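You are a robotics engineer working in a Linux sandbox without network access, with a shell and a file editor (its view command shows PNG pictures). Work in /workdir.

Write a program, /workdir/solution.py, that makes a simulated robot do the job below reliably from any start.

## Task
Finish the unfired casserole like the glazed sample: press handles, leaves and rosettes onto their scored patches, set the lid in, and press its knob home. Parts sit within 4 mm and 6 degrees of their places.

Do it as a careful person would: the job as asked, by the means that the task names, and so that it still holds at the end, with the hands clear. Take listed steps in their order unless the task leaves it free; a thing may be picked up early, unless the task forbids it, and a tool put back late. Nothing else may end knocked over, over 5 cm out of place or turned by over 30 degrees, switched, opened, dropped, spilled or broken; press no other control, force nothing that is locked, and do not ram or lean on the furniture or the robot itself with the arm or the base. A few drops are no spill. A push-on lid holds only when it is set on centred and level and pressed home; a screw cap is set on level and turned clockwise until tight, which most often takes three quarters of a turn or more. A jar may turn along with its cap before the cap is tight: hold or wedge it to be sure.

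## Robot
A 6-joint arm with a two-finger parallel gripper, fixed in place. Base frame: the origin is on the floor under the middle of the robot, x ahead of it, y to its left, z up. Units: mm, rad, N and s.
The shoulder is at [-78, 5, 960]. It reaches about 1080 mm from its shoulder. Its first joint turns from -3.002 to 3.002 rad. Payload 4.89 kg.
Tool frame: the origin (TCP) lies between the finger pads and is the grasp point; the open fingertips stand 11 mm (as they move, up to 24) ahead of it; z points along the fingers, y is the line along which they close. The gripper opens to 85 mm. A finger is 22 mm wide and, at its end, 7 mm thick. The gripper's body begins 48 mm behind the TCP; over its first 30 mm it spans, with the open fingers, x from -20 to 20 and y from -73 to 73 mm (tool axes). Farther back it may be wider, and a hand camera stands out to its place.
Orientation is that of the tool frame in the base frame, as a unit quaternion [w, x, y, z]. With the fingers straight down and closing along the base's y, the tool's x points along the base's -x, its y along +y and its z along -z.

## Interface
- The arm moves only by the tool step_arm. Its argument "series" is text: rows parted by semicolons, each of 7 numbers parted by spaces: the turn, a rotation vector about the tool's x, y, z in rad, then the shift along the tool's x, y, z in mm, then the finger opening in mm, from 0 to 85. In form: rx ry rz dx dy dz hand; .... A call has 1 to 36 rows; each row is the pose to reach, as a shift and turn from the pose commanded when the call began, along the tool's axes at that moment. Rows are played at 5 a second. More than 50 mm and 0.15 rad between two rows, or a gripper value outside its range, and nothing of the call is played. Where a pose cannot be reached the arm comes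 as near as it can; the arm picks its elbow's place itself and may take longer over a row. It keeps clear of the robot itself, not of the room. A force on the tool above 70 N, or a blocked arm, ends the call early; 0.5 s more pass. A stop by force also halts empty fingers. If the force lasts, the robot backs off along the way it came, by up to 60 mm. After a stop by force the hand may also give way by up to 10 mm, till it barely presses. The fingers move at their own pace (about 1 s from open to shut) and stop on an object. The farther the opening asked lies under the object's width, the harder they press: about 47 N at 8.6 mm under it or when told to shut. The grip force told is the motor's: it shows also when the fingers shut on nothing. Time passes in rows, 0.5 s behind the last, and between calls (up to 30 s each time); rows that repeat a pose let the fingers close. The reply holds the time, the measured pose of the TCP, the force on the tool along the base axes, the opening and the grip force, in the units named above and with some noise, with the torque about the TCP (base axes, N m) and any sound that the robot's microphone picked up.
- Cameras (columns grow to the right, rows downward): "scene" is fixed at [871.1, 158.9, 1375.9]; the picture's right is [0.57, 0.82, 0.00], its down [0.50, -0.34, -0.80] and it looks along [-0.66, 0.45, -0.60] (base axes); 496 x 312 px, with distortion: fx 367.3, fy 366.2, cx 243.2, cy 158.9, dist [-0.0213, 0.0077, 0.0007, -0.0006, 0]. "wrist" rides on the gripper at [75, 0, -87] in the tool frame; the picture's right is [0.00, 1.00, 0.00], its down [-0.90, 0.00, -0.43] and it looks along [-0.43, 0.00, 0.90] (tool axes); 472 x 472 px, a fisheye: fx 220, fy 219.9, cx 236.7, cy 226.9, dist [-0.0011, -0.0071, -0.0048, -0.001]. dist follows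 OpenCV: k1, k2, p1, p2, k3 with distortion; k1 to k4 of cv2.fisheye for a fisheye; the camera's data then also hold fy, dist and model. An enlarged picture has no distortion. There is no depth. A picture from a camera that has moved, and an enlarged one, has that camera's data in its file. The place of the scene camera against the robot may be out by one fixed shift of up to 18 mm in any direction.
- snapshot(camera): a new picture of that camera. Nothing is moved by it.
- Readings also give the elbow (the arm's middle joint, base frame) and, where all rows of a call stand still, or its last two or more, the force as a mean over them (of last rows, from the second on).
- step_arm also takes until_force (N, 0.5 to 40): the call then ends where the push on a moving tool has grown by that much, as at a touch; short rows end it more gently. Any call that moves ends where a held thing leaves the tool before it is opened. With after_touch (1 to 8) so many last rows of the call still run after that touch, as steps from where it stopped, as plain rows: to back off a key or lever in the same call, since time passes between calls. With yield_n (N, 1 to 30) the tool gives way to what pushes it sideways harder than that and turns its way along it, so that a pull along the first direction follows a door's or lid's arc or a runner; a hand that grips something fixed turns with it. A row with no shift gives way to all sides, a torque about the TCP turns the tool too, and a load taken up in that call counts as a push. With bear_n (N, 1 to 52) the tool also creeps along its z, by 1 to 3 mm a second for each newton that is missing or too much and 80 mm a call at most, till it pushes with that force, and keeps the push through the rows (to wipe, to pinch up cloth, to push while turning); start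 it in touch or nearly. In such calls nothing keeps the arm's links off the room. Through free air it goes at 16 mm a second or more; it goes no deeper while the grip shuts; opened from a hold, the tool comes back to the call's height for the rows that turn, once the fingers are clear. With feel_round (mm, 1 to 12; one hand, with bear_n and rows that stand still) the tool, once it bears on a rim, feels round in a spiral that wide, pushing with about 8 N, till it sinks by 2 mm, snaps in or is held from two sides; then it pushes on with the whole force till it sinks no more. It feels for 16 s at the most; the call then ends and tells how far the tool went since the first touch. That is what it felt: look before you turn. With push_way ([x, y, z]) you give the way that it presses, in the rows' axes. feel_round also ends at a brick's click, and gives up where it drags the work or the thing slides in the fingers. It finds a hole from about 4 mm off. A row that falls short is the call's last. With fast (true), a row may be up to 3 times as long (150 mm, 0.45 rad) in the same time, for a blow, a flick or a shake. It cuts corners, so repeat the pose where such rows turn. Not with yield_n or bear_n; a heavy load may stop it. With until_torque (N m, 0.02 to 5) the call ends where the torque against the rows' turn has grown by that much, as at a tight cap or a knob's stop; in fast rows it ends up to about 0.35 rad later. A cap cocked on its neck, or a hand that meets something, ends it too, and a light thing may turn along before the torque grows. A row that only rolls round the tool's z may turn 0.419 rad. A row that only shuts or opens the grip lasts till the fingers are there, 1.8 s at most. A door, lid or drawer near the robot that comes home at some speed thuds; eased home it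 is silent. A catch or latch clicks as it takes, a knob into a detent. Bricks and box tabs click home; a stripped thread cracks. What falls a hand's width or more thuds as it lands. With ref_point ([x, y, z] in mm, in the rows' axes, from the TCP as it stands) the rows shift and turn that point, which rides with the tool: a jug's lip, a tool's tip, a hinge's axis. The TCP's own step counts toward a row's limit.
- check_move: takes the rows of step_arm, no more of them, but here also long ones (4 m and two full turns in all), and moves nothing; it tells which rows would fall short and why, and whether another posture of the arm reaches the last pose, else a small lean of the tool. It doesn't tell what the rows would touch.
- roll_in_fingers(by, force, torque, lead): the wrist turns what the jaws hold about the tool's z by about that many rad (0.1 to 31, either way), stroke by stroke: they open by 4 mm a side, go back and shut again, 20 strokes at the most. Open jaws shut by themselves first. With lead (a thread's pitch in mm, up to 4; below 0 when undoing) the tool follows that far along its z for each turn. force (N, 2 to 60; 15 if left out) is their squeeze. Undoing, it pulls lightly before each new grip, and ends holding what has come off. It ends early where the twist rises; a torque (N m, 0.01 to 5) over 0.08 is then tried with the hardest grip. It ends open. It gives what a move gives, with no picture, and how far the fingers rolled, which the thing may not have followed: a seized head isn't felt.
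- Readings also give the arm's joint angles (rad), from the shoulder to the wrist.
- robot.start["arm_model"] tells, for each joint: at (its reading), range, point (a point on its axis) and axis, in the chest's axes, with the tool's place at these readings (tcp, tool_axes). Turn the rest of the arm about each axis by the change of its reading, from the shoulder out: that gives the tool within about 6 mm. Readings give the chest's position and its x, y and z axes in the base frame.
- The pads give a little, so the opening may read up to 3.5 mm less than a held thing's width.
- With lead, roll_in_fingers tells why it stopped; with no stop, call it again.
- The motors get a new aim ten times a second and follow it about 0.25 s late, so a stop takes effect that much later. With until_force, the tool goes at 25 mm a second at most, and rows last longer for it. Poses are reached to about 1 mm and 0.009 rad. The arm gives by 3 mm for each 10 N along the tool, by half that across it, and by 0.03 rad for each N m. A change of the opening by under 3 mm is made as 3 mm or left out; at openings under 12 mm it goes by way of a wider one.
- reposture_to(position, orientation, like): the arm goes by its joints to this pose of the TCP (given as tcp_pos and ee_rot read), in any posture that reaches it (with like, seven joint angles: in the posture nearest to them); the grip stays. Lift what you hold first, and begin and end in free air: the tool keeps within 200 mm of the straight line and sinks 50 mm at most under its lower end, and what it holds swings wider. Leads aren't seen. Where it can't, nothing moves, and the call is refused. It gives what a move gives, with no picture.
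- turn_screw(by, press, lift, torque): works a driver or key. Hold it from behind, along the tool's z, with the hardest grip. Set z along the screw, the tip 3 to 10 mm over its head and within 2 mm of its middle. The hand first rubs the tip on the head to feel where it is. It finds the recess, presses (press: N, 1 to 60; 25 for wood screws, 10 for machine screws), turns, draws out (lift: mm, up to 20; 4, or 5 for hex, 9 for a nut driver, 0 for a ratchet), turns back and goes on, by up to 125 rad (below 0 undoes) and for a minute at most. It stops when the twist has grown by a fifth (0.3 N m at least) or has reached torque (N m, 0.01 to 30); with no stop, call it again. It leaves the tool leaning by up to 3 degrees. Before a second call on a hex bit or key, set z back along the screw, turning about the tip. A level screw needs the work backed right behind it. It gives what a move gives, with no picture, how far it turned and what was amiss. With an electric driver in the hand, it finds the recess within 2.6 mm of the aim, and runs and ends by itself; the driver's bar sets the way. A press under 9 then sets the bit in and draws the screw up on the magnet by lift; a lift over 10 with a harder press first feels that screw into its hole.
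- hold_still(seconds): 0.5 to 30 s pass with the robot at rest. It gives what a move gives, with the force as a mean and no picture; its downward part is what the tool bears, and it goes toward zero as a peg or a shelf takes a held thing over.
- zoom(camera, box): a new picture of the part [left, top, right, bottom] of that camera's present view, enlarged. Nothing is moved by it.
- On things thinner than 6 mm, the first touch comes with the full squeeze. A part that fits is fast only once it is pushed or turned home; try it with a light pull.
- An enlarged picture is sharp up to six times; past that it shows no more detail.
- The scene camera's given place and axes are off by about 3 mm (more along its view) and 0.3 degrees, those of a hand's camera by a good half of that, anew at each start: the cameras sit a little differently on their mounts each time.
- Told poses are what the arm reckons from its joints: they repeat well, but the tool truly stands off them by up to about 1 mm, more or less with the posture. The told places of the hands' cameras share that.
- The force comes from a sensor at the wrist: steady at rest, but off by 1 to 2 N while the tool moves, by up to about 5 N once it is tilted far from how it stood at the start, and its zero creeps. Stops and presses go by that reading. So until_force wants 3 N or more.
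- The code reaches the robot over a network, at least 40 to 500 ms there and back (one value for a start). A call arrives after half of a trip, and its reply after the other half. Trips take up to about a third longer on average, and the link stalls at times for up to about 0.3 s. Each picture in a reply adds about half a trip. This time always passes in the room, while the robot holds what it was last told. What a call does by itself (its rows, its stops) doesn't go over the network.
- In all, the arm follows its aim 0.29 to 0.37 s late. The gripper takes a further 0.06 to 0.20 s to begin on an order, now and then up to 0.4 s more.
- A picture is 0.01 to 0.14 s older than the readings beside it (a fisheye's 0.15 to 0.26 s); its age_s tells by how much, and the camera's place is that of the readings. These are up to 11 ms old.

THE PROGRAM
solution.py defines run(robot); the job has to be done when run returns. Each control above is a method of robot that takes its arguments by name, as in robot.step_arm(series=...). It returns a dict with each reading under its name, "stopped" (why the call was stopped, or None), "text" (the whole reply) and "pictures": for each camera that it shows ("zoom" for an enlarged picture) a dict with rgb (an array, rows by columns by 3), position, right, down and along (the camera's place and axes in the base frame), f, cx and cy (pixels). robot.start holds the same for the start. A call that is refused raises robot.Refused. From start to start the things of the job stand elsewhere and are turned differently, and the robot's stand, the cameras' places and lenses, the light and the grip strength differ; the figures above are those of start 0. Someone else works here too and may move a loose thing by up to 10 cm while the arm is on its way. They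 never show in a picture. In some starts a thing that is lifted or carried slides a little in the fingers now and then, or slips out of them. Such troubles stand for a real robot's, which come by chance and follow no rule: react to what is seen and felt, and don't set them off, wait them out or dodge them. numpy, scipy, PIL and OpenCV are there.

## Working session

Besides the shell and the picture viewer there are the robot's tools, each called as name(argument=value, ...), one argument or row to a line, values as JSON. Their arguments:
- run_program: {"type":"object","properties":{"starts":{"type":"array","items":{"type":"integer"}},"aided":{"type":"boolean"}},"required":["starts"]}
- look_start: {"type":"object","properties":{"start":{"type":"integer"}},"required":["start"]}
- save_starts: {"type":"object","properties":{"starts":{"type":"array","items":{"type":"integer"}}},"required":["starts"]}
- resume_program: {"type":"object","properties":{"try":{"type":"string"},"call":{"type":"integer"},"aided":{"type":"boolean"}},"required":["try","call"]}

Start 0 reads:
t: 0.0
tcp_pos: [-57.5, 460.5, 1043.4]
ee_rot: [0.0, 0.0, 1.0, 0.001]
force: [0.0, 0.0, 0.0]
wrist_torque: [0.0, 0.0, 0.0]
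grip_width: 85.1
finger_force: 0.0
joint angles: [1.536, -0.056, 0.0, 1.881, 1.827, 1.571, 1.534]
elbow: [51.8, -22.9, 1384.0]
chest position: [0.1, 0.1, 960.0]
chest axes: [[1.0, 0.0, 0.0], [0.0, 1.0, 0.0], [0.0, 0.0, 1.0]]
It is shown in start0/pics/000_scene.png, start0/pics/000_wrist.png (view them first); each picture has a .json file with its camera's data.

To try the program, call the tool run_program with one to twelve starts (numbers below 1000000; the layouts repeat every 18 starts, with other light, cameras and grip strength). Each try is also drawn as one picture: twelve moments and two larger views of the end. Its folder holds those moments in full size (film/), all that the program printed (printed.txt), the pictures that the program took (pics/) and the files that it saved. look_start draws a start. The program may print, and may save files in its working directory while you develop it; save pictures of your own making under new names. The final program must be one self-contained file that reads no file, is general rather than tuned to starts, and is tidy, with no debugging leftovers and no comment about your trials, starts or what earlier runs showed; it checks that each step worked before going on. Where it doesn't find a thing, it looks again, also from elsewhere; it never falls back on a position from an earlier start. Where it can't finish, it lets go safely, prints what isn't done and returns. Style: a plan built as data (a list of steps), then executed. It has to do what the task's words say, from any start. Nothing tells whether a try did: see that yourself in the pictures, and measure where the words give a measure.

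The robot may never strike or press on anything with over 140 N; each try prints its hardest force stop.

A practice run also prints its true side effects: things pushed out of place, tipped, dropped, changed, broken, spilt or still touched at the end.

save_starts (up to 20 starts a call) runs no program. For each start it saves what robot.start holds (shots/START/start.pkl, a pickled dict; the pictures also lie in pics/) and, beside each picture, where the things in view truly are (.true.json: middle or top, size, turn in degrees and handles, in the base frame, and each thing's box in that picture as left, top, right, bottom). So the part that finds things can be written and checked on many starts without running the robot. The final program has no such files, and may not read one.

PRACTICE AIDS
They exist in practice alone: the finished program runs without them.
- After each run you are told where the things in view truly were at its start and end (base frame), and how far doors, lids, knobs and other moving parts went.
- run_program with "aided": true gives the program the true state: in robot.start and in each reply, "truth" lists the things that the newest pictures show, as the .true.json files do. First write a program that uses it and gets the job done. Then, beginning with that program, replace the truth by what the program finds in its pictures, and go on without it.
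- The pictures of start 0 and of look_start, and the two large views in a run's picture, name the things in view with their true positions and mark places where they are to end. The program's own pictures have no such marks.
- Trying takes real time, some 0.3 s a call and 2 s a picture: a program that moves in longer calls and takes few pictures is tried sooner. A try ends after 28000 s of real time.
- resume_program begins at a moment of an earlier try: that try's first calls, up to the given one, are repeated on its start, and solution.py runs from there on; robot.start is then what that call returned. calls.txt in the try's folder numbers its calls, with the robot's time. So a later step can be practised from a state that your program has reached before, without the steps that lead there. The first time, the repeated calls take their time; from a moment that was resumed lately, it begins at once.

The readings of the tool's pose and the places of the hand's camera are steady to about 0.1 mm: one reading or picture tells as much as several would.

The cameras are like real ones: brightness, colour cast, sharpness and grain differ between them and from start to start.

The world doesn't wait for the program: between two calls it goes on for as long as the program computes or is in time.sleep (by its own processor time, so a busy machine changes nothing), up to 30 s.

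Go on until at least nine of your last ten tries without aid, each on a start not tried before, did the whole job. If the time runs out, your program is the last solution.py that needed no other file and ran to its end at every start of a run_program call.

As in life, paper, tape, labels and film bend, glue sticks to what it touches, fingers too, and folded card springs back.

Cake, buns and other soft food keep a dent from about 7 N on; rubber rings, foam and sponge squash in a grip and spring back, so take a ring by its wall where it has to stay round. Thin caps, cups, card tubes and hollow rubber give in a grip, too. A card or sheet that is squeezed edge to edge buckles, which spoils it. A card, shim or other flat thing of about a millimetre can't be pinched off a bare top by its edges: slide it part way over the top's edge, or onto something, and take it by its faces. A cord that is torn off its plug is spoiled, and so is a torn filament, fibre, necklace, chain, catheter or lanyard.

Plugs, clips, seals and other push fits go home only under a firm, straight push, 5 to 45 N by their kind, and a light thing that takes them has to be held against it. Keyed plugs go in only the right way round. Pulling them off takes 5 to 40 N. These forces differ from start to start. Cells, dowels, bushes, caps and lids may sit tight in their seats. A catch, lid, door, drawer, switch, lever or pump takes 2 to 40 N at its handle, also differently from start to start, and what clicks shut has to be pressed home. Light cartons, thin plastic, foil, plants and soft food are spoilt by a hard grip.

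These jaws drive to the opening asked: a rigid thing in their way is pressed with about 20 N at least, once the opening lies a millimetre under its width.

```bash
cd /workdir; ls -laR . | head -50; cat start0/pics/*.json; nproc; free -g; python3 -c "import cv2, numpy, scipy; print(cv2.__version__, numpy.__version__, scipy.__version__)"
```

```text
.:
total 16
drwxr-xr-x  4 agent agent 4096 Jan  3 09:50 .
drwxr-xr-x 22 root  root  4096 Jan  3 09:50 ..
drwxr-xr-x  2 agent agent 4096 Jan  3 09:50 pics
drwxr-xr-x  3 agent agent 4096 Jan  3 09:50 start0

./pics:
total 8
drwxr-xr-x 2 agent agent 4096 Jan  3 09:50 .
drwxr-xr-x 4 agent agent 4096 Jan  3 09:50 ..

./start0:
total 12
drwxr-xr-x 3 agent agent 4096 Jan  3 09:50 .
drwxr-xr-x 4 agent agent 4096 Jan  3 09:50 ..
drwxr-xr-x 2 agent agent 4096 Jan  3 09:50 pics

./start0/pics:
total 592
drwxr-xr-x 2 agent agent   4096 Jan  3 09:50 .
drwxr-xr-x 3 agent agent   4096 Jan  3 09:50 ..
-rw-r--r-- 1 agent agent    274 Jan  1  1970 000_scene.json
-rw-r--r-- 1 agent agent 258701 Jan  1  1970 000_scene.png
-rw-r--r-- 1 agent agent    273 Jan  1  1970 000_wrist.json
-rw-r--r-- 1 agent agent 324927 Jan  1  1970 000_wrist.png
{"position": [871.1, 158.9, 1375.9], "right": [0.5653, 0.8249, 0.0], "down": [0.4967, -0.3404, -0.7984], "along": [-0.6585, 0.4513, -0.6022], "f": 367.3, "cx": 243.2, "cy": 158.9, "fy": 366.2, "dist": [-0.0213, 0.0077, 0.0007, -0.0006, 0], "model": "radial", "age_s": 0.039}{"position": [-133.7, 461.4, 1131.6], "right": [-0.0003, 1.0, 0.0013], "down": [0.9017, -0.0004, 0.4324], "along": [0.4324, 0.0014, -0.9017], "f": 220.0, "cx": 236.7, "cy": 226.9, "fy": 219.9, "dist": [-0.0011, -0.0071, -0.0048, -0.001], "model": "fisheye", "age_s": 0.238}2
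               total        used        free      shared  buff/cache   available
Mem:               3           0           3           0           0           3
Swap:              0           0           0
4.12.0 2.3.5 1.16.1
```

View /workdir/start0/pics/000_scene.png

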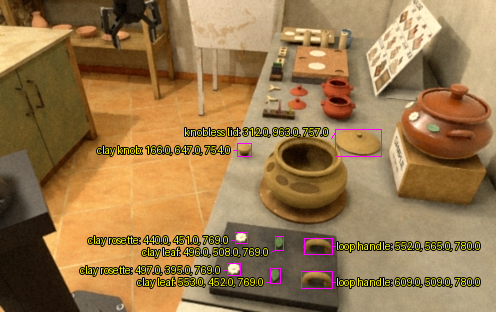

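View /workdir/start0/pics/000_wrist.png

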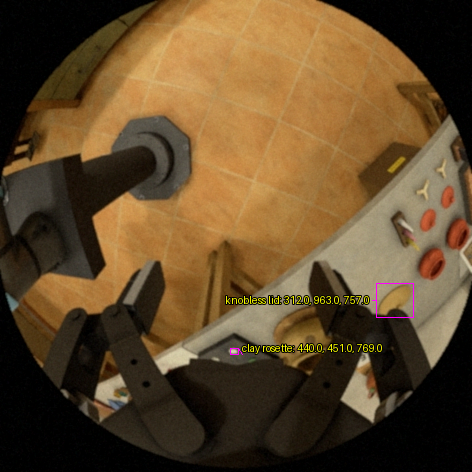

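save_starts(
  starts=[0,1,2,3,4,5,6,7,8,9,10,11,12,13,14,15,16,17],
)

```text
shots/0: start.pkl, pics/000_scene.true.json, pics/000_wrist.true.json
shots/1: start.pkl, pics/000_scene.true.json, pics/000_wrist.true.json
shots/2: start.pkl, pics/000_scene.true.json, pics/000_wrist.true.json
shots/3: start.pkl, pics/000_scene.true.json, pics/000_wrist.true.json
shots/4: start.pkl, pics/000_scene.true.json, pics/000_wrist.true.json
shots/5: start.pkl, pics/000_scene.true.json, pics/000_wrist.true.json
shots/6: start.pkl, pics/000_scene.true.json, pics/000_wrist.true.json
shots/7: start.pkl, pics/000_scene.true.json, pics/000_wrist.true.json
shots/8: start.pkl, pics/000_scene.true.json, pics/000_wrist.true.json
shots/9: start.pkl, pics/000_scene.true.json, pics/000_wrist.true.json
shots/10: start.pkl, pics/000_scene.true.json, pics/000_wrist.true.json
shots/11: start.pkl, pics/000_scene.true.json, pics/000_wrist.true.json
shots/12: start.pkl, pics/000_scene.true.json, pics/000_wrist.true.json
shots/13: start.pkl, pics/000_scene.true.json, pics/000_wrist.true.json
shots/14: start.pkl, pics/000_scene.true.json, pics/000_wrist.true.json
shots/15: start.pkl, pics/000_scene.true.json, pics/000_wrist.true.json
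shots/16: start.pkl, pics/000_scene.true.json, pics/000_wrist.true.json
shots/17: start.pkl, pics/000_scene.true.json, pics/000_wrist.true.json
```

look_start(
  start=0,
)

```text
t: 0.0
tcp_pos: [-57.5, 460.5, 1043.4]
ee_rot: [0.0, 0.0, 1.0, 0.001]
force: [0.0, 0.0, 0.0]
wrist_torque: [0.0, 0.0, 0.0]
grip_width: 85.1
finger_force: 0.0
joint angles: [1.536, -0.056, 0.0, 1.881, 1.827, 1.571, 1.534]
elbow: [51.8, -22.9, 1384.0]
chest position: [0.1, 0.1, 960.0]
chest axes: [[1.0, 0.0, 0.0], [0.0, 1.0, 0.0], [0.0, 0.0, 1.0]]
pictures: runs/002_start0/pics/000_scene.png, runs/002_start0/pics/000_wrist.png
```

```bash
cd /workdir; ls -R shots/0 runs; cat shots/0/pics/000_scene.true.json; echo; cat shots/0/pics/000_wrist.true.json; echo; python3 -c "
import pickle
d=pickle.load(open('shots/0/start.pkl','rb'))
for k,v in d.items():
    if k=='pictures':
        for c,p in v.items():
            print(c,{kk:(vv if kk!='rgb' else vv.shape) for kk,vv in p.items()})
    else: print(k,':',v)
"
```

```text
runs:
002_start0

runs/002_start0:
pics

runs/002_start0/pics:
000_scene.json
000_scene.png
000_wrist.json
000_wrist.png

shots/0:
pics
start.pkl

shots/0/pics:
000_scene.json
000_scene.png
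000_scene.true.json
000_wrist.json
000_wrist.png
000_wrist.true.json
{"time_s": 0.0, "things": [{"name": "loop handle", "centre": [552.0, 565.0, 780.0], "size": [58.0, 16.0, 33.0], "yaw": 46.0, "tilt": 0, "foot_top_z": [764.0, 796.0], "box": [304, 238, 332, 254]}, {"name": "loop handle", "centre": [609.0, 509.0, 780.0], "size": [58.0, 16.0, 33.0], "yaw": 46.0, "tilt": 0, "foot_top_z": [764.0, 796.0], "box": [301, 271, 332, 288]}, {"name": "clay leaf", "centre": [496.0, 508.0, 769.0], "size": [32.0, 17.0, 8.0], "yaw": -44.0, "tilt": 0, "foot_top_z": [765.0, 773.0], "box": [275, 236, 283, 250]}, {"name": "clay leaf", "centre": [553.0, 452.0, 769.0], "size": [32.0, 17.0, 8.0], "yaw": -44.0, "tilt": 0, "foot_top_z": [765.0, 773.0], "box": [270, 268, 280, 283]}, {"name": "clay rosette", "centre": [440.0, 451.0, 769.0], "size": [24.0, 24.0, 8.0], "yaw": -44.0, "tilt": 0, "foot_top_z": [765.0, 773.0], "box": [235, 232, 247, 243]}, {"name": "clay rosette", "centre": [497.0, 395.0, 769.0], "size": [24.0, 24.0, 8.0], "yaw": -44.0, "tilt": 0, "foot_top_z": [765.0, 773.0], "box": [227, 263, 240, 275]}, {"name": "knobless lid", "centre": [312.0, 963.0, 757.0], "size": [133.0, 133.0, 35.0], "yaw": -47.0, "tilt": 0, "foot_top_z": [740.0, 775.0], "handles": [[312.0, 963.0, 769.0]], "box": [335, 129, 381, 156]}, {"name": "clay knob", "centre": [166.0, 647.0, 754.0], "size": [38.0, 38.0, 28.0], "yaw": -64.0, "tilt": 0, "foot_top_z": [740.0, 768.0], "box": [237, 143, 251, 156]}]}
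{"time_s": 0.0, "things": [{"name": "loop handle", "centre": [552.0, 565.0, 780.0], "size": [58.0, 16.0, 33.0], "yaw": 46.0, "tilt": 0, "foot_top_z": [764.0, 796.0]}, {"name": "loop handle", "centre": [609.0, 509.0, 780.0], "size": [58.0, 16.0, 33.0], "yaw": 46.0, "tilt": 0, "foot_top_z": [764.0, 796.0]}, {"name": "clay leaf", "centre": [496.0, 508.0, 769.0], "size": [32.0, 17.0, 8.0], "yaw": -44.0, "tilt": 0, "foot_top_z": [765.0, 773.0]}, {"name": "clay leaf", "centre": [553.0, 452.0, 769.0], "size": [32.0, 17.0, 8.0], "yaw": -44.0, "tilt": 0, "foot_top_z": [765.0, 773.0]}, {"name": "clay rosette", "centre": [440.0, 451.0, 769.0], "size": [24.0, 24.0, 8.0], "yaw": -44.0, "tilt": 0, "foot_top_z": [765.0, 773.0], "box": [230, 348, 238, 354]}, {"name": "clay rosette", "centre": [497.0, 395.0, 769.0], "size": [24.0, 24.0, 8.0], "yaw": -44.0, "tilt": 0, "foot_top_z": [765.0, 773.0]}, {"name": "knobless lid", "centre": [312.0, 963.0, 757.0], "size": [133.0, 133.0, 35.0], "yaw": -47.0, "tilt": 0, "foot_top_z": [740.0, 775.0], "handles": [[312.0, 963.0, 769.0]], "box": [376, 283, 413, 317]}, {"name": "clay knob", "centre": [166.0, 647.0, 754.0], "size": [38.0, 38.0, 28.0], "yaw": -64.0, "tilt": 0, "foot_top_z": [740.0, 768.0]}]}
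stopped : None
text : t: 0.0
tcp_pos: [-57.5, 460.5, 1043.4]
ee_rot: [0.0, 0.0, 1.0, 0.001]
force: [0.0, 0.0, 0.0]
wrist_torque: [0.0, 0.0, 0.0]
grip_width: 85.1
finger_force: 0.0
joint angles: [1.536, -0.056, 0.0, 1.881, 1.827, 1.571, 1.534]
elbow: [51.8, -22.9, 1384.0]
chest position: [0.1, 0.1, 960.0]
chest axes: [[1.0, 0.0, 0.0], [0.0, 1.0, 0.0], [0.0, 0.0, 1.0]]
t : 0.0
tcp_pos : [-57.5, 460.5, 1043.4]
ee_rot : [0.0, 0.0, 1.0, 0.001]
force : [0.0, 0.0, 0.0]
wrist_torque : [0.0, 0.0, 0.0]
grip_width : 85.1
finger_force : 0.0
joint angles : [1.536, -0.056, 0.0, 1.881, 1.827, 1.571, 1.534]
elbow : [51.8, -22.9, 1384.0]
chest position : [0.1, 0.1, 960.0]
chest axes : [[1.0, 0.0, 0.0], [0.0, 1.0, 0.0], [0.0, 0.0, 1.0]]
scene {'position': array([ 871.1,  158.9, 1375.9]), 'right': array([0.5653, 0.8249, 0.    ]), 'down': array([ 0.4967, -0.3404, -0.7984]), 'along': array([-0.6585,  0.4513, -0.6022]), 'f': 367.3, 'cx': 243.2, 'cy': 158.9, 'fy': 366.2, 'dist': array([-0.0213,  0.0077,  0.0007, -0.0006,  0.    ]), 'model': 'radial', 'age_s': 0.039, 'rgb': (312, 496, 3)}
wrist {'position': array([-133.7,  461.4, 1131.6]), 'right': array([-3.0e-04,  1.0e+00,  1.3e-03]), 'down': array([ 9.017e-01, -4.000e-04,  4.324e-01]), 'along': array([ 0.4324,  0.0014, -0.9017]), 'f': 220.0, 'cx': 236.7, 'cy': 226.9, 'fy': 219.9, 'dist': array([-0.0011, -0.0071, -0.0048, -0.001 ]), 'model': 'fisheye', 'age_s': 0.238, 'rgb': (472, 472, 3)}
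arm_model : {'at': [1.53502, -0.05515, 0.0, 1.88112, 1.82719, 1.57167, 1.53467], 'range': [[-2.96706, 2.96706], [-1.65806, 1.95477], [0.0, 0.0], [0.03491, 2.86234], [-1.15192, 4.76475], [-2.96706, 2.96706], [-3.05433, 3.05433]], 'point': [[60.0, 0.0, 0.0], [-77.9, 4.9, 0.0], [-77.9, 4.9, 0.0], [52.2, -23.2, 424.4], [65.7, 355.9, 325.4], [-61.2, 360.4, 325.4], [-57.6, 460.5, 225.5]], 'axis': [[0.0, 0.0, 1.0], [-0.9994, 0.0357, 0.0], [0.0, 0.0, 0.0], [-0.9994, 0.0357, 0.0], [0.9994, -0.0357, 0.0], [-0.0357, -0.9994, -0.0013], [0.0008, 0.0012, -1.0]], 'slides': [False, False, False, False, False, False, False], 'tcp': [-57.4, 460.7, 83.5], 'tool_axes': [[-1.0, -0.0004, -0.0008], [-0.0004, 1.0, 0.0012], [0.0008, 0.0012, -1.0]]}
```

```bash
cd /workdir; mkdir -p tmp; python3 -c "
import cv2, numpy as np
for g in range(2):
    ims=[cv2.imread(f'shots/{i}/pics/000_scene.png') for i in range(g*9,g*9+9)]
    print([i.shape for i in ims])
    H=max(i.shape[0] for i in ims); W=max(i.shape[1] for i in ims)
    ims=[cv2.copyMakeBorder(i,0,H-i.shape[0],0,W-i.shape[1],0) for i in ims]
    for k,i in enumerate(ims): cv2.putText(i,str(g*9+k),(5,25),0,0.9,(255,255,0),2)
    cv2.imwrite(f'tmp/m{g}.png',np.vstack([np.hstack(ims[r*3:r*3+3]) for r in range(3)]))
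"
```

```text
[(312, 496, 3), (312, 496, 3), (312, 496, 3), (312, 496, 3), (312, 496, 3), (312, 496, 3), (312, 496, 3), (312, 496, 3), (312, 496, 3)]
[(312, 496, 3), (312, 496, 3), (312, 496, 3), (312, 496, 3), (312, 496, 3), (312, 496, 3), (312, 496, 3), (312, 496, 3), (312, 496, 3)]
```

View /workdir/tmp/m0.png

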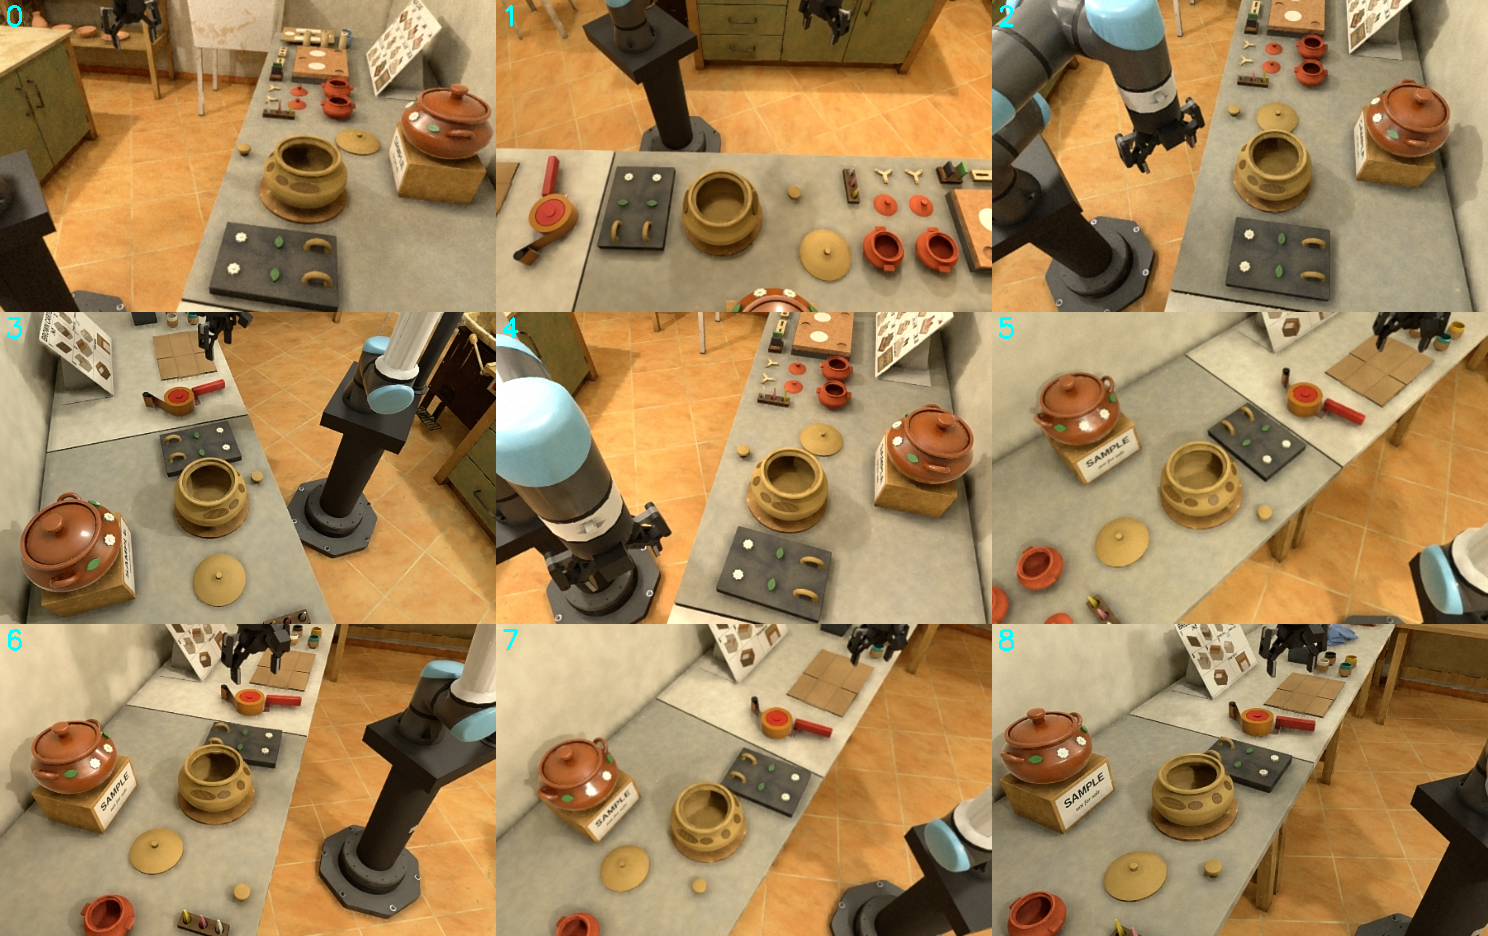

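View /workdir/tmp/m1.png

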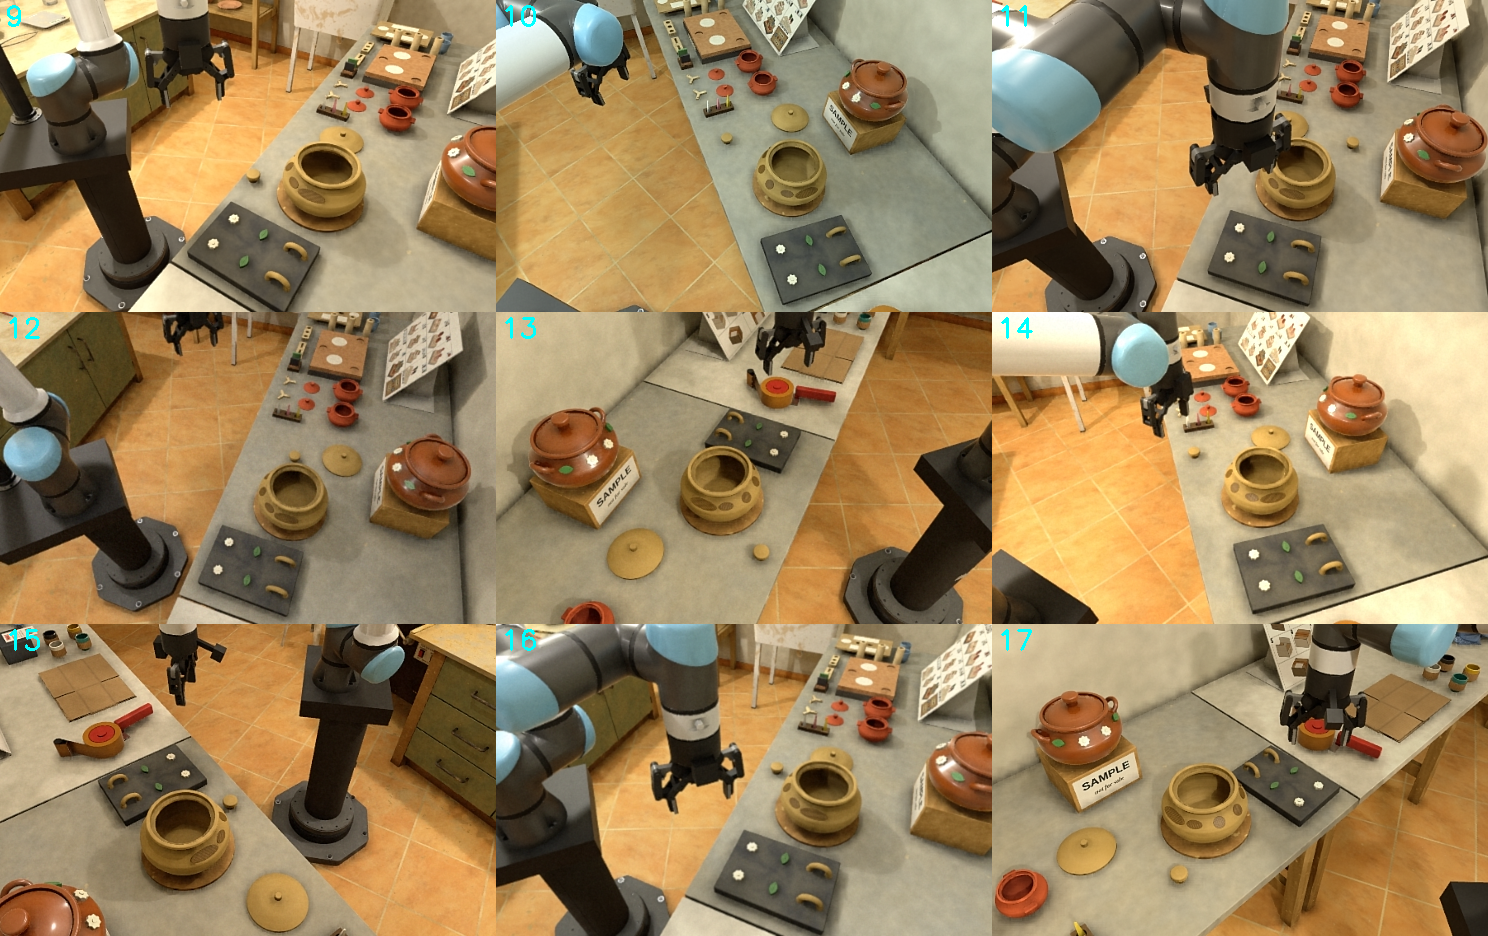

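```bash
cd /workdir; python3 -c "
import pickle, json, numpy as np
for i in range(18):
    d=pickle.load(open(f'shots/{i}/start.pkl','rb'))
    s=d['pictures']['scene']
    print(i,'tcp',d['tcp_pos'],d['ee_rot'],'chest',d['chest position'],'cam',s['position'],s['along'],s['f'],d['pictures']['wrist']['f'])
    print('   j',d['joint angles'])
    t=json.load(open(f'shots/{i}/pics/000_scene.true.json'))
    for x in t['things']: print('     ',x['name'],x['centre'],x['size'],x['yaw'])
"
```

```text
0 tcp [-57.5, 460.5, 1043.4] [0.0, 0.0, 1.0, 0.001] chest [0.1, 0.1, 960.0] cam [ 871.1  158.9 1375.9] [-0.6585  0.4513 -0.6022] 367.3 220.0
   j [1.536, -0.056, 0.0, 1.881, 1.827, 1.571, 1.534]
      loop handle [552.0, 565.0, 780.0] [58.0, 16.0, 33.0] 46.0
      loop handle [609.0, 509.0, 780.0] [58.0, 16.0, 33.0] 46.0
      clay leaf [496.0, 508.0, 769.0] [32.0, 17.0, 8.0] -44.0
      clay leaf [553.0, 452.0, 769.0] [32.0, 17.0, 8.0] -44.0
      clay rosette [440.0, 451.0, 769.0] [24.0, 24.0, 8.0] -44.0
      clay rosette [497.0, 395.0, 769.0] [24.0, 24.0, 8.0] -44.0
      knobless lid [312.0, 963.0, 757.0] [133.0, 133.0, 35.0] -47.0
      clay knob [166.0, 647.0, 754.0] [38.0, 38.0, 28.0] -64.0
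1 tcp [-195.1, 594.6, 1023.6] [0.0, 0.0, 1.0, 0.0] chest [0.0, -0.1, 960.2] cam [ 502.4 1001.4 1620.3] [-0.3691 -0.3874 -0.8448] 338.7 220.0
   j [1.768, 0.365, 0.0, 1.442, 1.806, 1.571, 1.768]
      loop handle [456.0, 619.0, 780.0] [58.0, 16.0, 33.0] 45.0
      loop handle [513.0, 562.0, 780.0] [58.0, 16.0, 33.0] 45.0
      clay leaf [400.0, 562.0, 769.0] [32.0, 17.0, 8.0] -45.0
      clay leaf [456.0, 506.0, 769.0] [32.0, 17.0, 8.0] -45.0
      clay rosette [343.0, 506.0, 769.0] [24.0, 24.0, 8.0] -45.0
      clay rosette [400.0, 449.0, 769.0] [24.0, 24.0, 8.0] -45.0
      knobless lid [158.0, 972.0, 757.0] [133.0, 133.0, 35.0] 125.0
      clay knob [91.0, 802.0, 754.0] [38.0, 38.0, 28.0] 90.0
      white witness cone [-73.0, 874.0, 774.0] [15.0, 13.0, 60.0] -45.0
      pink witness cone [-48.0, 900.0, 774.0] [15.0, 13.0, 60.0] -45.0
      dark cone rack [-49.0, 898.0, 748.0] [106.0, 32.0, 16.0] 45.0
      three-point stilt [-150.0, 946.0, 746.0] [55.0, 48.0, 12.0] -45.0
2 tcp [374.6, 338.0, 1081.8] [0.0, 0.0, 1.0, 0.0] chest [0.2, 0.1, 960.0] cam [ 710.8  234.3 1591.5] [-0.4409  0.3256 -0.8364] 340.1 220.0
   j [0.527, -0.108, 0.0, 1.829, 1.721, 1.571, 0.527]
      loop handle [603.0, 555.0, 780.0] [58.0, 16.0, 33.0] 45.0
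      loop handle [659.0, 499.0, 780.0] [58.0, 16.0, 33.0] 45.0
      clay leaf [546.0, 499.0, 769.0] [32.0, 17.0, 8.0] -45.0
      clay leaf [603.0, 442.0, 769.0] [32.0, 17.0, 8.0] -45.0
      clay rosette [490.0, 442.0, 769.0] [24.0, 24.0, 8.0] -45.0
      clay rosette [546.0, 386.0, 769.0] [24.0, 24.0, 8.0] -45.0
      knobless lid [229.0, 756.0, 757.0] [133.0, 133.0, 35.0] -74.0
      clay knob [130.0, 658.0, 754.0] [38.0, 38.0, 28.0] 113.0
      unfired casserole [385.0, 605.0, 803.0] [220.0, 220.0, 126.0] -45.0
      slate slab [575.0, 470.0, 752.0] [170.0, 240.0, 25.0] -45.0
3 tcp [440.7, 331.8, 1064.3] [0.0, 0.0, 1.0, 0.0] chest [0.1, 0.1, 960.0] cam [  -9.1  996.4 1561.1] [ 0.2981 -0.5254 -0.7969] 322.7 220.0
   j [0.449, 0.007, 0.0, 1.766, 1.772, 1.571, 0.447]
      loop handle [491.0, 531.0, 780.0] [58.0, 16.0, 33.0] 47.0
      loop handle [549.0, 476.0, 780.0] [58.0, 16.0, 33.0] 47.0
      clay leaf [436.0, 473.0, 769.0] [32.0, 17.0, 8.0] -43.0
      clay leaf [494.0, 418.0, 769.0] [32.0, 17.0, 8.0] -43.0
      clay rosette [381.0, 414.0, 769.0] [24.0, 24.0, 8.0] -43.0
      clay rosette [439.0, 360.0, 769.0] [24.0, 24.0, 8.0] -43.0
      knobless lid [178.0, 781.0, 757.0] [133.0, 133.0, 35.0] 127.0
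      clay knob [242.0, 463.0, 754.0] [38.0, 38.0, 28.0] 2.0
      slate slab [465.0, 445.0, 752.0] [170.0, 240.0, 25.0] -43.0
      red tape gun [633.0, 271.0, 769.0] [307.0, 125.0, 58.0] 55.0
      unfired casserole [315.0, 605.0, 803.0] [220.0, 220.0, 126.0] -45.0
4 tcp [523.3, 178.0, 1118.7] [0.0, 0.0, 1.0, 0.0] chest [0.2, -0.1, 960.0] cam [ 777.3  206.  1613.4] [-0.4946  0.3078 -0.8128] 366.8 220.0
   j [0.094, -0.033, 0.0, 1.665, 1.634, 1.571, 0.093]
      loop handle [579.0, 536.0, 780.0] [58.0, 16.0, 33.0] 41.0
      loop handle [631.0, 475.0, 780.0] [58.0, 16.0, 33.0] 41.0
      clay leaf [519.0, 484.0, 769.0] [32.0, 17.0, 8.0] -49.0
      clay leaf [571.0, 423.0, 769.0] [32.0, 17.0, 8.0] -49.0
      clay rosette [458.0, 432.0, 769.0] [24.0, 24.0, 8.0] -49.0
      clay rosette [510.0, 371.0, 769.0] [24.0, 24.0, 8.0] -49.0
      knobless lid [273.0, 820.0, 757.0] [133.0, 133.0, 35.0] -163.0
      clay knob [195.0, 584.0, 754.0] [38.0, 38.0, 28.0] -146.0
      red tape gun [704.0, 271.0, 769.0] [307.0, 125.0, 58.0] 55.0
5 tcp [529.6, 182.8, 1082.2] [0.0, 0.001, 1.0, 0.0] chest [-0.1, -0.1, 960.1] cam [-197.   528.4 1621.3] [ 0.5847  0.0133 -0.8112] 383.7 220.0
   j [0.103, -0.003, 0.0, 1.73, 1.726, 1.571, 0.103]
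      loop handle [559.0, 577.0, 780.0] [58.0, 16.0, 33.0] 45.0
      loop handle [615.0, 521.0, 780.0] [58.0, 16.0, 33.0] 45.0
      clay leaf [502.0, 521.0, 769.0] [32.0, 17.0, 8.0] -45.0
      clay leaf [558.0, 464.0, 769.0] [32.0, 17.0, 8.0] -45.0
      clay rosette [445.0, 465.0, 769.0] [24.0, 24.0, 8.0] -45.0
      clay rosette [502.0, 408.0, 769.0] [24.0, 24.0, 8.0] -45.0
      knobless lid [204.0, 827.0, 757.0] [133.0, 133.0, 35.0] -85.0
      clay knob [282.0, 475.0, 754.0] [38.0, 38.0, 28.0] -115.0
      red tape gun [668.0, 306.0, 769.0] [307.0, 125.0, 58.0] 55.0Traceback (most recent call last):
  File "<string>", line 9, in <module>
    for x in t['things']: print('     ',x['name'],x['centre'],x['size'],x['yaw'])
                                                              ~^^^^^^^^
KeyError: 'size'
```

```bash
cd /workdir; python3 -c "
import pickle, json, numpy as np
for i in range(5,18):
    d=pickle.load(open(f'shots/{i}/start.pkl','rb'))
    s=d['pictures']['scene']
    print(i,'tcp',d['tcp_pos'],'cam',s['position'],s['f'],d['pictures']['wrist']['f'])
    t=json.load(open(f'shots/{i}/pics/000_scene.true.json'))
    for x in t['things']:
        if 'size' not in x: print('   ??',x)
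        elif x['name'] not in ('clay leaf','clay rosette') and 'cone' not in x['name'] and 'tape' not in x['name']: print('     ',x['name'],x['centre'],x['size'],x['yaw'], {k:v for k,v in x.items() if k not in ('name','centre','size','yaw','box','tilt','foot_top_z','handles')})
"; cat shots/2/pics/000_scene.true.json | python3 -m json.tool --compact | tail -c 900
```

```text
5 tcp [529.6, 182.8, 1082.2] cam [-197.   528.4 1621.3] 383.7 220.0
      loop handle [559.0, 577.0, 780.0] [58.0, 16.0, 33.0] 45.0 {}
      loop handle [615.0, 521.0, 780.0] [58.0, 16.0, 33.0] 45.0 {}
      knobless lid [204.0, 827.0, 757.0] [133.0, 133.0, 35.0] -85.0 {}
      clay knob [282.0, 475.0, 754.0] [38.0, 38.0, 28.0] -115.0 {}
   ?? {'name': 'brown carton left bottom flap', 'centre': [755.0, 69.0, 748.0], 'handles': [[751.0, 34.0, 749.0]], 'moves': 'turns', 'axis': [0.71, -0.71, 0.03], 'pivot': [780.0, 94.0, 748.0], 'now': 0.0, 'shut_open': [90.0, 0.0], 'box': [371, 63, 413, 94]}
   ?? {'name': 'brown carton front bottom flap', 'centre': [770.0, 49.0, 742.0], 'handles': [[729.0, 51.0, 742.0]], 'moves': 'turns', 'axis': [-0.71, 0.71, 0.0], 'pivot': [795.0, 74.0, 742.0], 'now': 0.0, 'shut_open': [90.0, 0.0], 'box': [372, 63, 421, 96]}
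   ?? {'name': 'brown carton left wall', 'centre': [810.0, 124.0, 748.0], 'moves': 'turns', 'axis': [-0.71, -0.71, 0.0], 'pivot': [859.0, 74.0, 749.0], 'now': 2.0, 'shut_open': [90.0, 0.0], 'box': [350, 50, 395, 83]}
6 tcp [128.8, 580.7, 1118.1] cam [-431.2  922.3 1478.6] 341.2 220.0
      loop handle [346.0, 592.0, 780.0] [58.0, 16.0, 33.0] 49.0 {}
      loop handle [407.0, 540.0, 780.0] [58.0, 16.0, 33.0] 49.0 {}
      knobless lid [75.0, 887.0, 757.0] [133.0, 133.0, 35.0] 58.0 {}
      clay knob [-133.0, 759.0, 754.0] [38.0, 38.0, 28.0] -142.0 {}
      unfired casserole [173.0, 675.0, 803.0] [220.0, 220.0, 126.0] -45.0 {}
      slate slab [325.0, 505.0, 752.0] [170.0, 240.0, 25.0] -41.0 {}
7 tcp [531.5, 176.9, 1082.8] cam [-169.4  687.5 1671.2] 351.6 220.0
      loop handle [449.0, 559.0, 780.0] [58.0, 16.0, 33.0] 51.0 {}
      loop handle [512.0, 508.0, 780.0] [58.0, 16.0, 33.0] 51.0 {}
      knobless lid [243.0, 919.0, 757.0] [133.0, 133.0, 35.0] 118.0 {}
      clay knob [142.0, 728.0, 754.0] [38.0, 38.0, 28.0] 5.0 {}
   ?? {'name': 'brown carton left bottom flap', 'centre': [719.0, 104.0, 748.0], 'handles': [[716.0, 69.0, 749.0]], 'moves': 'turns', 'axis': [0.71, -0.71, 0.03], 'pivot': [745.0, 130.0, 748.0], 'now': 0.0, 'shut_open': [90.0, 0.0], 'box': [328, 63, 360, 92]}
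   ?? {'name': 'brown carton front bottom flap', 'centre': [734.0, 84.0, 742.0], 'handles': [[693.0, 86.0, 742.0]], 'moves': 'turns', 'axis': [-0.71, 0.71, 0.0], 'pivot': [760.0, 109.0, 742.0], 'now': 0.0, 'shut_open': [90.0, 0.0], 'box': [329, 63, 365, 94]}
   ?? {'name': 'brown carton left wall', 'centre': [774.0, 159.0, 748.0], 'moves': 'turns', 'axis': [-0.71, -0.71, 0.0], 'pivot': [824.0, 110.0, 749.0], 'now': 2.0, 'shut_open': [90.0, 0.0], 'box': [307, 55, 343, 86]}
      brown carton [792.0, 141.0, 742.0] [190.0, 91.0, 4.0] -45.0 {}
   ?? {'name': 'brown carton left top flap', 'centre': [829.0, 214.0, 748.0], 'handles': [[848.0, 233.0, 748.0]], 'moves': 'turns', 'axis': [-0.71, 0.71, -0.03], 'pivot': [804.0, 189.0, 748.0], 'now': 0.0, 'shut_open': [90.0, 0.0], 'box': [291, 49, 322, 77]}
8 tcp [318.6, 435.1, 1084.1] cam [-422.9  806.6 1416. ] 389.1 220.0
      loop handle [489.0, 575.0, 780.0] [58.0, 16.0, 33.0] 44.0 {}
      loop handle [545.0, 518.0, 780.0] [58.0, 16.0, 33.0] 44.0 {}
      knobless lid [152.0, 845.0, 757.0] [133.0, 133.0, 35.0] -50.0 {}
      clay knob [105.0, 686.0, 754.0] [38.0, 38.0, 28.0] -137.0 {}
      slate slab [460.0, 491.0, 752.0] [170.0, 240.0, 25.0] -46.0 {}
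      unfired casserole [315.0, 675.0, 803.0] [220.0, 220.0, 126.0] -45.0 {}
9 tcp [367.0, 314.1, 1078.3] cam [ 901.5  284.1 1418.6] 337.8 220.0
      loop handle [539.0, 480.0, 780.0] [58.0, 16.0, 33.0] 43.0 {}
      loop handle [593.0, 422.0, 780.0] [58.0, 16.0, 33.0] 43.0 {}
      knobless lid [190.0, 760.0, 757.0] [133.0, 133.0, 35.0] -137.0 {}
      clay knob [285.0, 453.0, 754.0] [38.0, 38.0, 28.0] 65.0 {}
      slate slab [508.0, 396.0, 752.0] [170.0, 240.0, 25.0] -47.0 {}
      unfired casserole [385.0, 605.0, 803.0] [220.0, 220.0, 126.0] -45.0 {}
10 tcp [-40.2, 548.5, 1081.2] cam [ 456.2  161.2 1590.4] 318.9 220.0
      loop handle [555.0, 568.0, 780.0] [58.0, 16.0, 33.0] 41.0 {}
      loop handle [607.0, 508.0, 780.0] [58.0, 16.0, 33.0] 41.0 {}
      knobless lid [301.0, 934.0, 757.0] [133.0, 133.0, 35.0] 103.0 {}
      clay knob [143.0, 748.0, 754.0] [38.0, 38.0, 28.0] -154.0 {}
11 tcp [413.5, 467.1, 1116.0] cam [ 667.1  332.3 1524.4] 326.8 220.0
      loop handle [449.0, 622.0, 780.0] [58.0, 16.0, 33.0] 45.0 {}
      loop handle [507.0, 566.0, 780.0] [58.0, 16.0, 33.0] 45.0 {}
      knobless lid [66.0, 824.0, 757.0] [133.0, 133.0, 35.0] -137.0 {}
      clay knob [231.0, 955.0, 754.0] [38.0, 38.0, 28.0] -113.0 {}
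      slate slab [422.0, 537.0, 752.0] [170.0, 240.0, 25.0] -45.0 {}
      unfired casserole [279.0, 711.0, 803.0] [220.0, 220.0, 126.0] -45.0 {}
12 tcp [-8.3, 455.6, 1107.7] cam [ 682.8  249.6 1581.9] 305.9 220.0
      loop handle [497.0, 464.0, 780.0] [58.0, 16.0, 33.0] 44.0 {}
      loop handle [552.0, 407.0, 780.0] [58.0, 16.0, 33.0] 44.0 {}
      knobless lid [277.0, 818.0, 757.0] [133.0, 133.0, 35.0] 151.0 {}
      clay knob [201.0, 676.0, 754.0] [38.0, 38.0, 28.0] -179.0 {}
13 tcp [300.3, 493.3, 1077.1] cam [-317.3  818.2 1548.2] 372.1 220.0
      loop handle [444.0, 605.0, 780.0] [58.0, 16.0, 33.0] 45.0 {}
      loop handle [500.0, 548.0, 780.0] [58.0, 16.0, 33.0] 45.0 {}
      knobless lid [164.0, 916.0, 757.0] [133.0, 133.0, 35.0] 65.0 {}
      clay knob [57.0, 639.0, 754.0] [38.0, 38.0, 28.0] -125.0 {}
      slate slab [416.0, 520.0, 752.0] [170.0, 240.0, 25.0] -45.0 {}
      unfired casserole [244.0, 675.0, 803.0] [220.0, 220.0, 126.0] -45.0 {}
14 tcp [139.1, 486.5, 1018.2] cam [ 546.    34.2 1467. ] 332.1 220.0
      loop handle [507.0, 522.0, 780.0] [58.0, 16.0, 33.0] 43.0 {}
      loop handle [561.0, 464.0, 780.0] [58.0, 16.0, 33.0] 43.0 {}
      knobless lid [233.0, 861.0, 757.0] [133.0, 133.0, 35.0] -110.0 {}
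      clay knob [56.0, 659.0, 754.0] [38.0, 38.0, 28.0] -39.0 {}
      unfired casserole [315.0, 605.0, 803.0] [220.0, 220.0, 126.0] -45.0 {}
      slate slab [476.0, 438.0, 752.0] [170.0, 240.0, 25.0] -47.0 {}
15 tcp [429.5, 421.4, 1011.1] cam [ 184.1 1140.5 1544.6] 389.9 220.0
      loop handle [558.0, 583.0, 780.0] [58.0, 16.0, 33.0] 46.0 {}
      loop handle [615.0, 527.0, 780.0] [58.0, 16.0, 33.0] 46.0 {}
      knobless lid [162.0, 774.0, 757.0] [133.0, 133.0, 35.0] 59.0 {}
      clay knob [311.0, 534.0, 754.0] [38.0, 38.0, 28.0] -57.0 {}
      slate slab [531.0, 497.0, 752.0] [170.0, 240.0, 25.0] -44.0 {}
      unfired casserole [385.0, 675.0, 803.0] [220.0, 220.0, 126.0] -45.0 {}
16 tcp [325.7, 351.3, 1011.6] cam [ 708.1  270.  1435.4] 337.2 220.0
      loop handle [410.0, 578.0, 780.0] [58.0, 16.0, 33.0] 45.0 {}
      loop handle [467.0, 521.0, 780.0] [58.0, 16.0, 33.0] 45.0 {}
      knobless lid [76.0, 831.0, 757.0] [133.0, 133.0, 35.0] -4.0 {}
      clay knob [58.0, 649.0, 754.0] [38.0, 38.0, 28.0] -123.0 {}
      slate slab [382.0, 493.0, 752.0] [170.0, 240.0, 25.0] -45.0 {}
      unfired casserole [244.0, 675.0, 803.0] [220.0, 220.0, 126.0] -45.0 {}
17 tcp [301.8, 415.2, 1045.9] cam [-307.4  541.4 1529.4] 416.9 220.0
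      loop handle [508.0, 531.0, 780.0] [58.0, 16.0, 33.0] 48.0 {}
      loop handle [567.0, 477.0, 780.0] [58.0, 16.0, 33.0] 48.0 {}
      knobless lid [253.0, 905.0, 757.0] [133.0, 133.0, 35.0] 64.0 {}
      clay knob [187.0, 683.0, 754.0] [38.0, 38.0, 28.0] -138.0 {}
      slate slab [484.0, 445.0, 752.0] [170.0, 240.0, 25.0] -42.0 {}
      unfired casserole [350.0, 640.0, 803.0] [220.0, 220.0, 126.0] -45.0 {}
490.0,442.0,769.0],"size":[24.0,24.0,8.0],"yaw":-45.0,"tilt":0,"foot_top_z":[765.0,773.0],"box":[252,230,262,240]},{"name":"clay rosette","centre":[546.0,386.0,769.0],"size":[24.0,24.0,8.0],"yaw":-45.0,"tilt":0,"foot_top_z":[765.0,773.0],"box":[247,261,258,272]},{"name":"knobless lid","centre":[229.0,756.0,757.0],"size":[133.0,133.0,35.0],"yaw":-74.0,"tilt":0,"foot_top_z":[740.0,775.0],"handles":[[229.0,756.0,769.0]],"box":[264,102,306,133]},{"name":"clay knob","centre":[130.0,658.0,754.0],"size":[38.0,38.0,28.0],"yaw":113.0,"tilt":0,"foot_top_z":[740.0,768.0],"box":[236,104,248,117]},{"name":"unfired casserole","centre":[385.0,605.0,803.0],"size":[220.0,220.0,126.0],"yaw":-45.0,"tilt":0,"foot_top_z":[740.0,866.0],"box":[242,129,320,213]},{"name":"slate slab","centre":[575.0,470.0,752.0],"size":[170.0,240.0,25.0],"yaw":-45.0,"tilt":0,"foot_top_z":[740.0,765.0],"box":[233,217,338,302]}]}
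```

```bash
cd /workdir; cat > solution.py <<'EOF'
import numpy as np, json
def proj(p, X):
    d=np.array(X,float)-p['position']
    return np.array([d@p['right'],d@p['down']])/(d@p['along'])*p['f']+[p['cx'],p['cy']]
def run(robot):
    s=robot.start
    print(s.keys())
    print([m for m in dir(robot) if not m.startswith('__')])
    for t in s['truth']: print(t)
    p=s['pictures']['scene']
    tr=s['truth']
    def z(c,r):
        u=proj(p,c); d=np.linalg.norm(np.array(c)-p['position']); h=r/d*p['f']
        box=[int(max(0,u[0]-h)),int(max(0,u[1]-h)),int(min(495,u[0]+h)),int(min(311,u[1]+h))]
        try:
            o=robot.zoom(camera='scene',box=box)
        except robot.Refused as e:
            print('ref',e); return
        q=o['pictures']['zoom']
        print(box,q['rgb'].shape,{k:v for k,v in q.items() if k!='rgb'}, o['text'])
    pot=[t for t in tr if t['name']=='unfired casserole']
    if pot:
        c=pot[0]['centre']
        z(c,130)
        z([c[0]+230,c[1]+300,950],200)
    for n,r in (('knobless lid',80),('clay knob',40),('loop handle',50),('clay leaf',40),('clay rosette',40)):
        t=[t for t in tr if t['name']==n]
        z(t[0]['centre'],r)
EOF
```

```text
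(no output)
```

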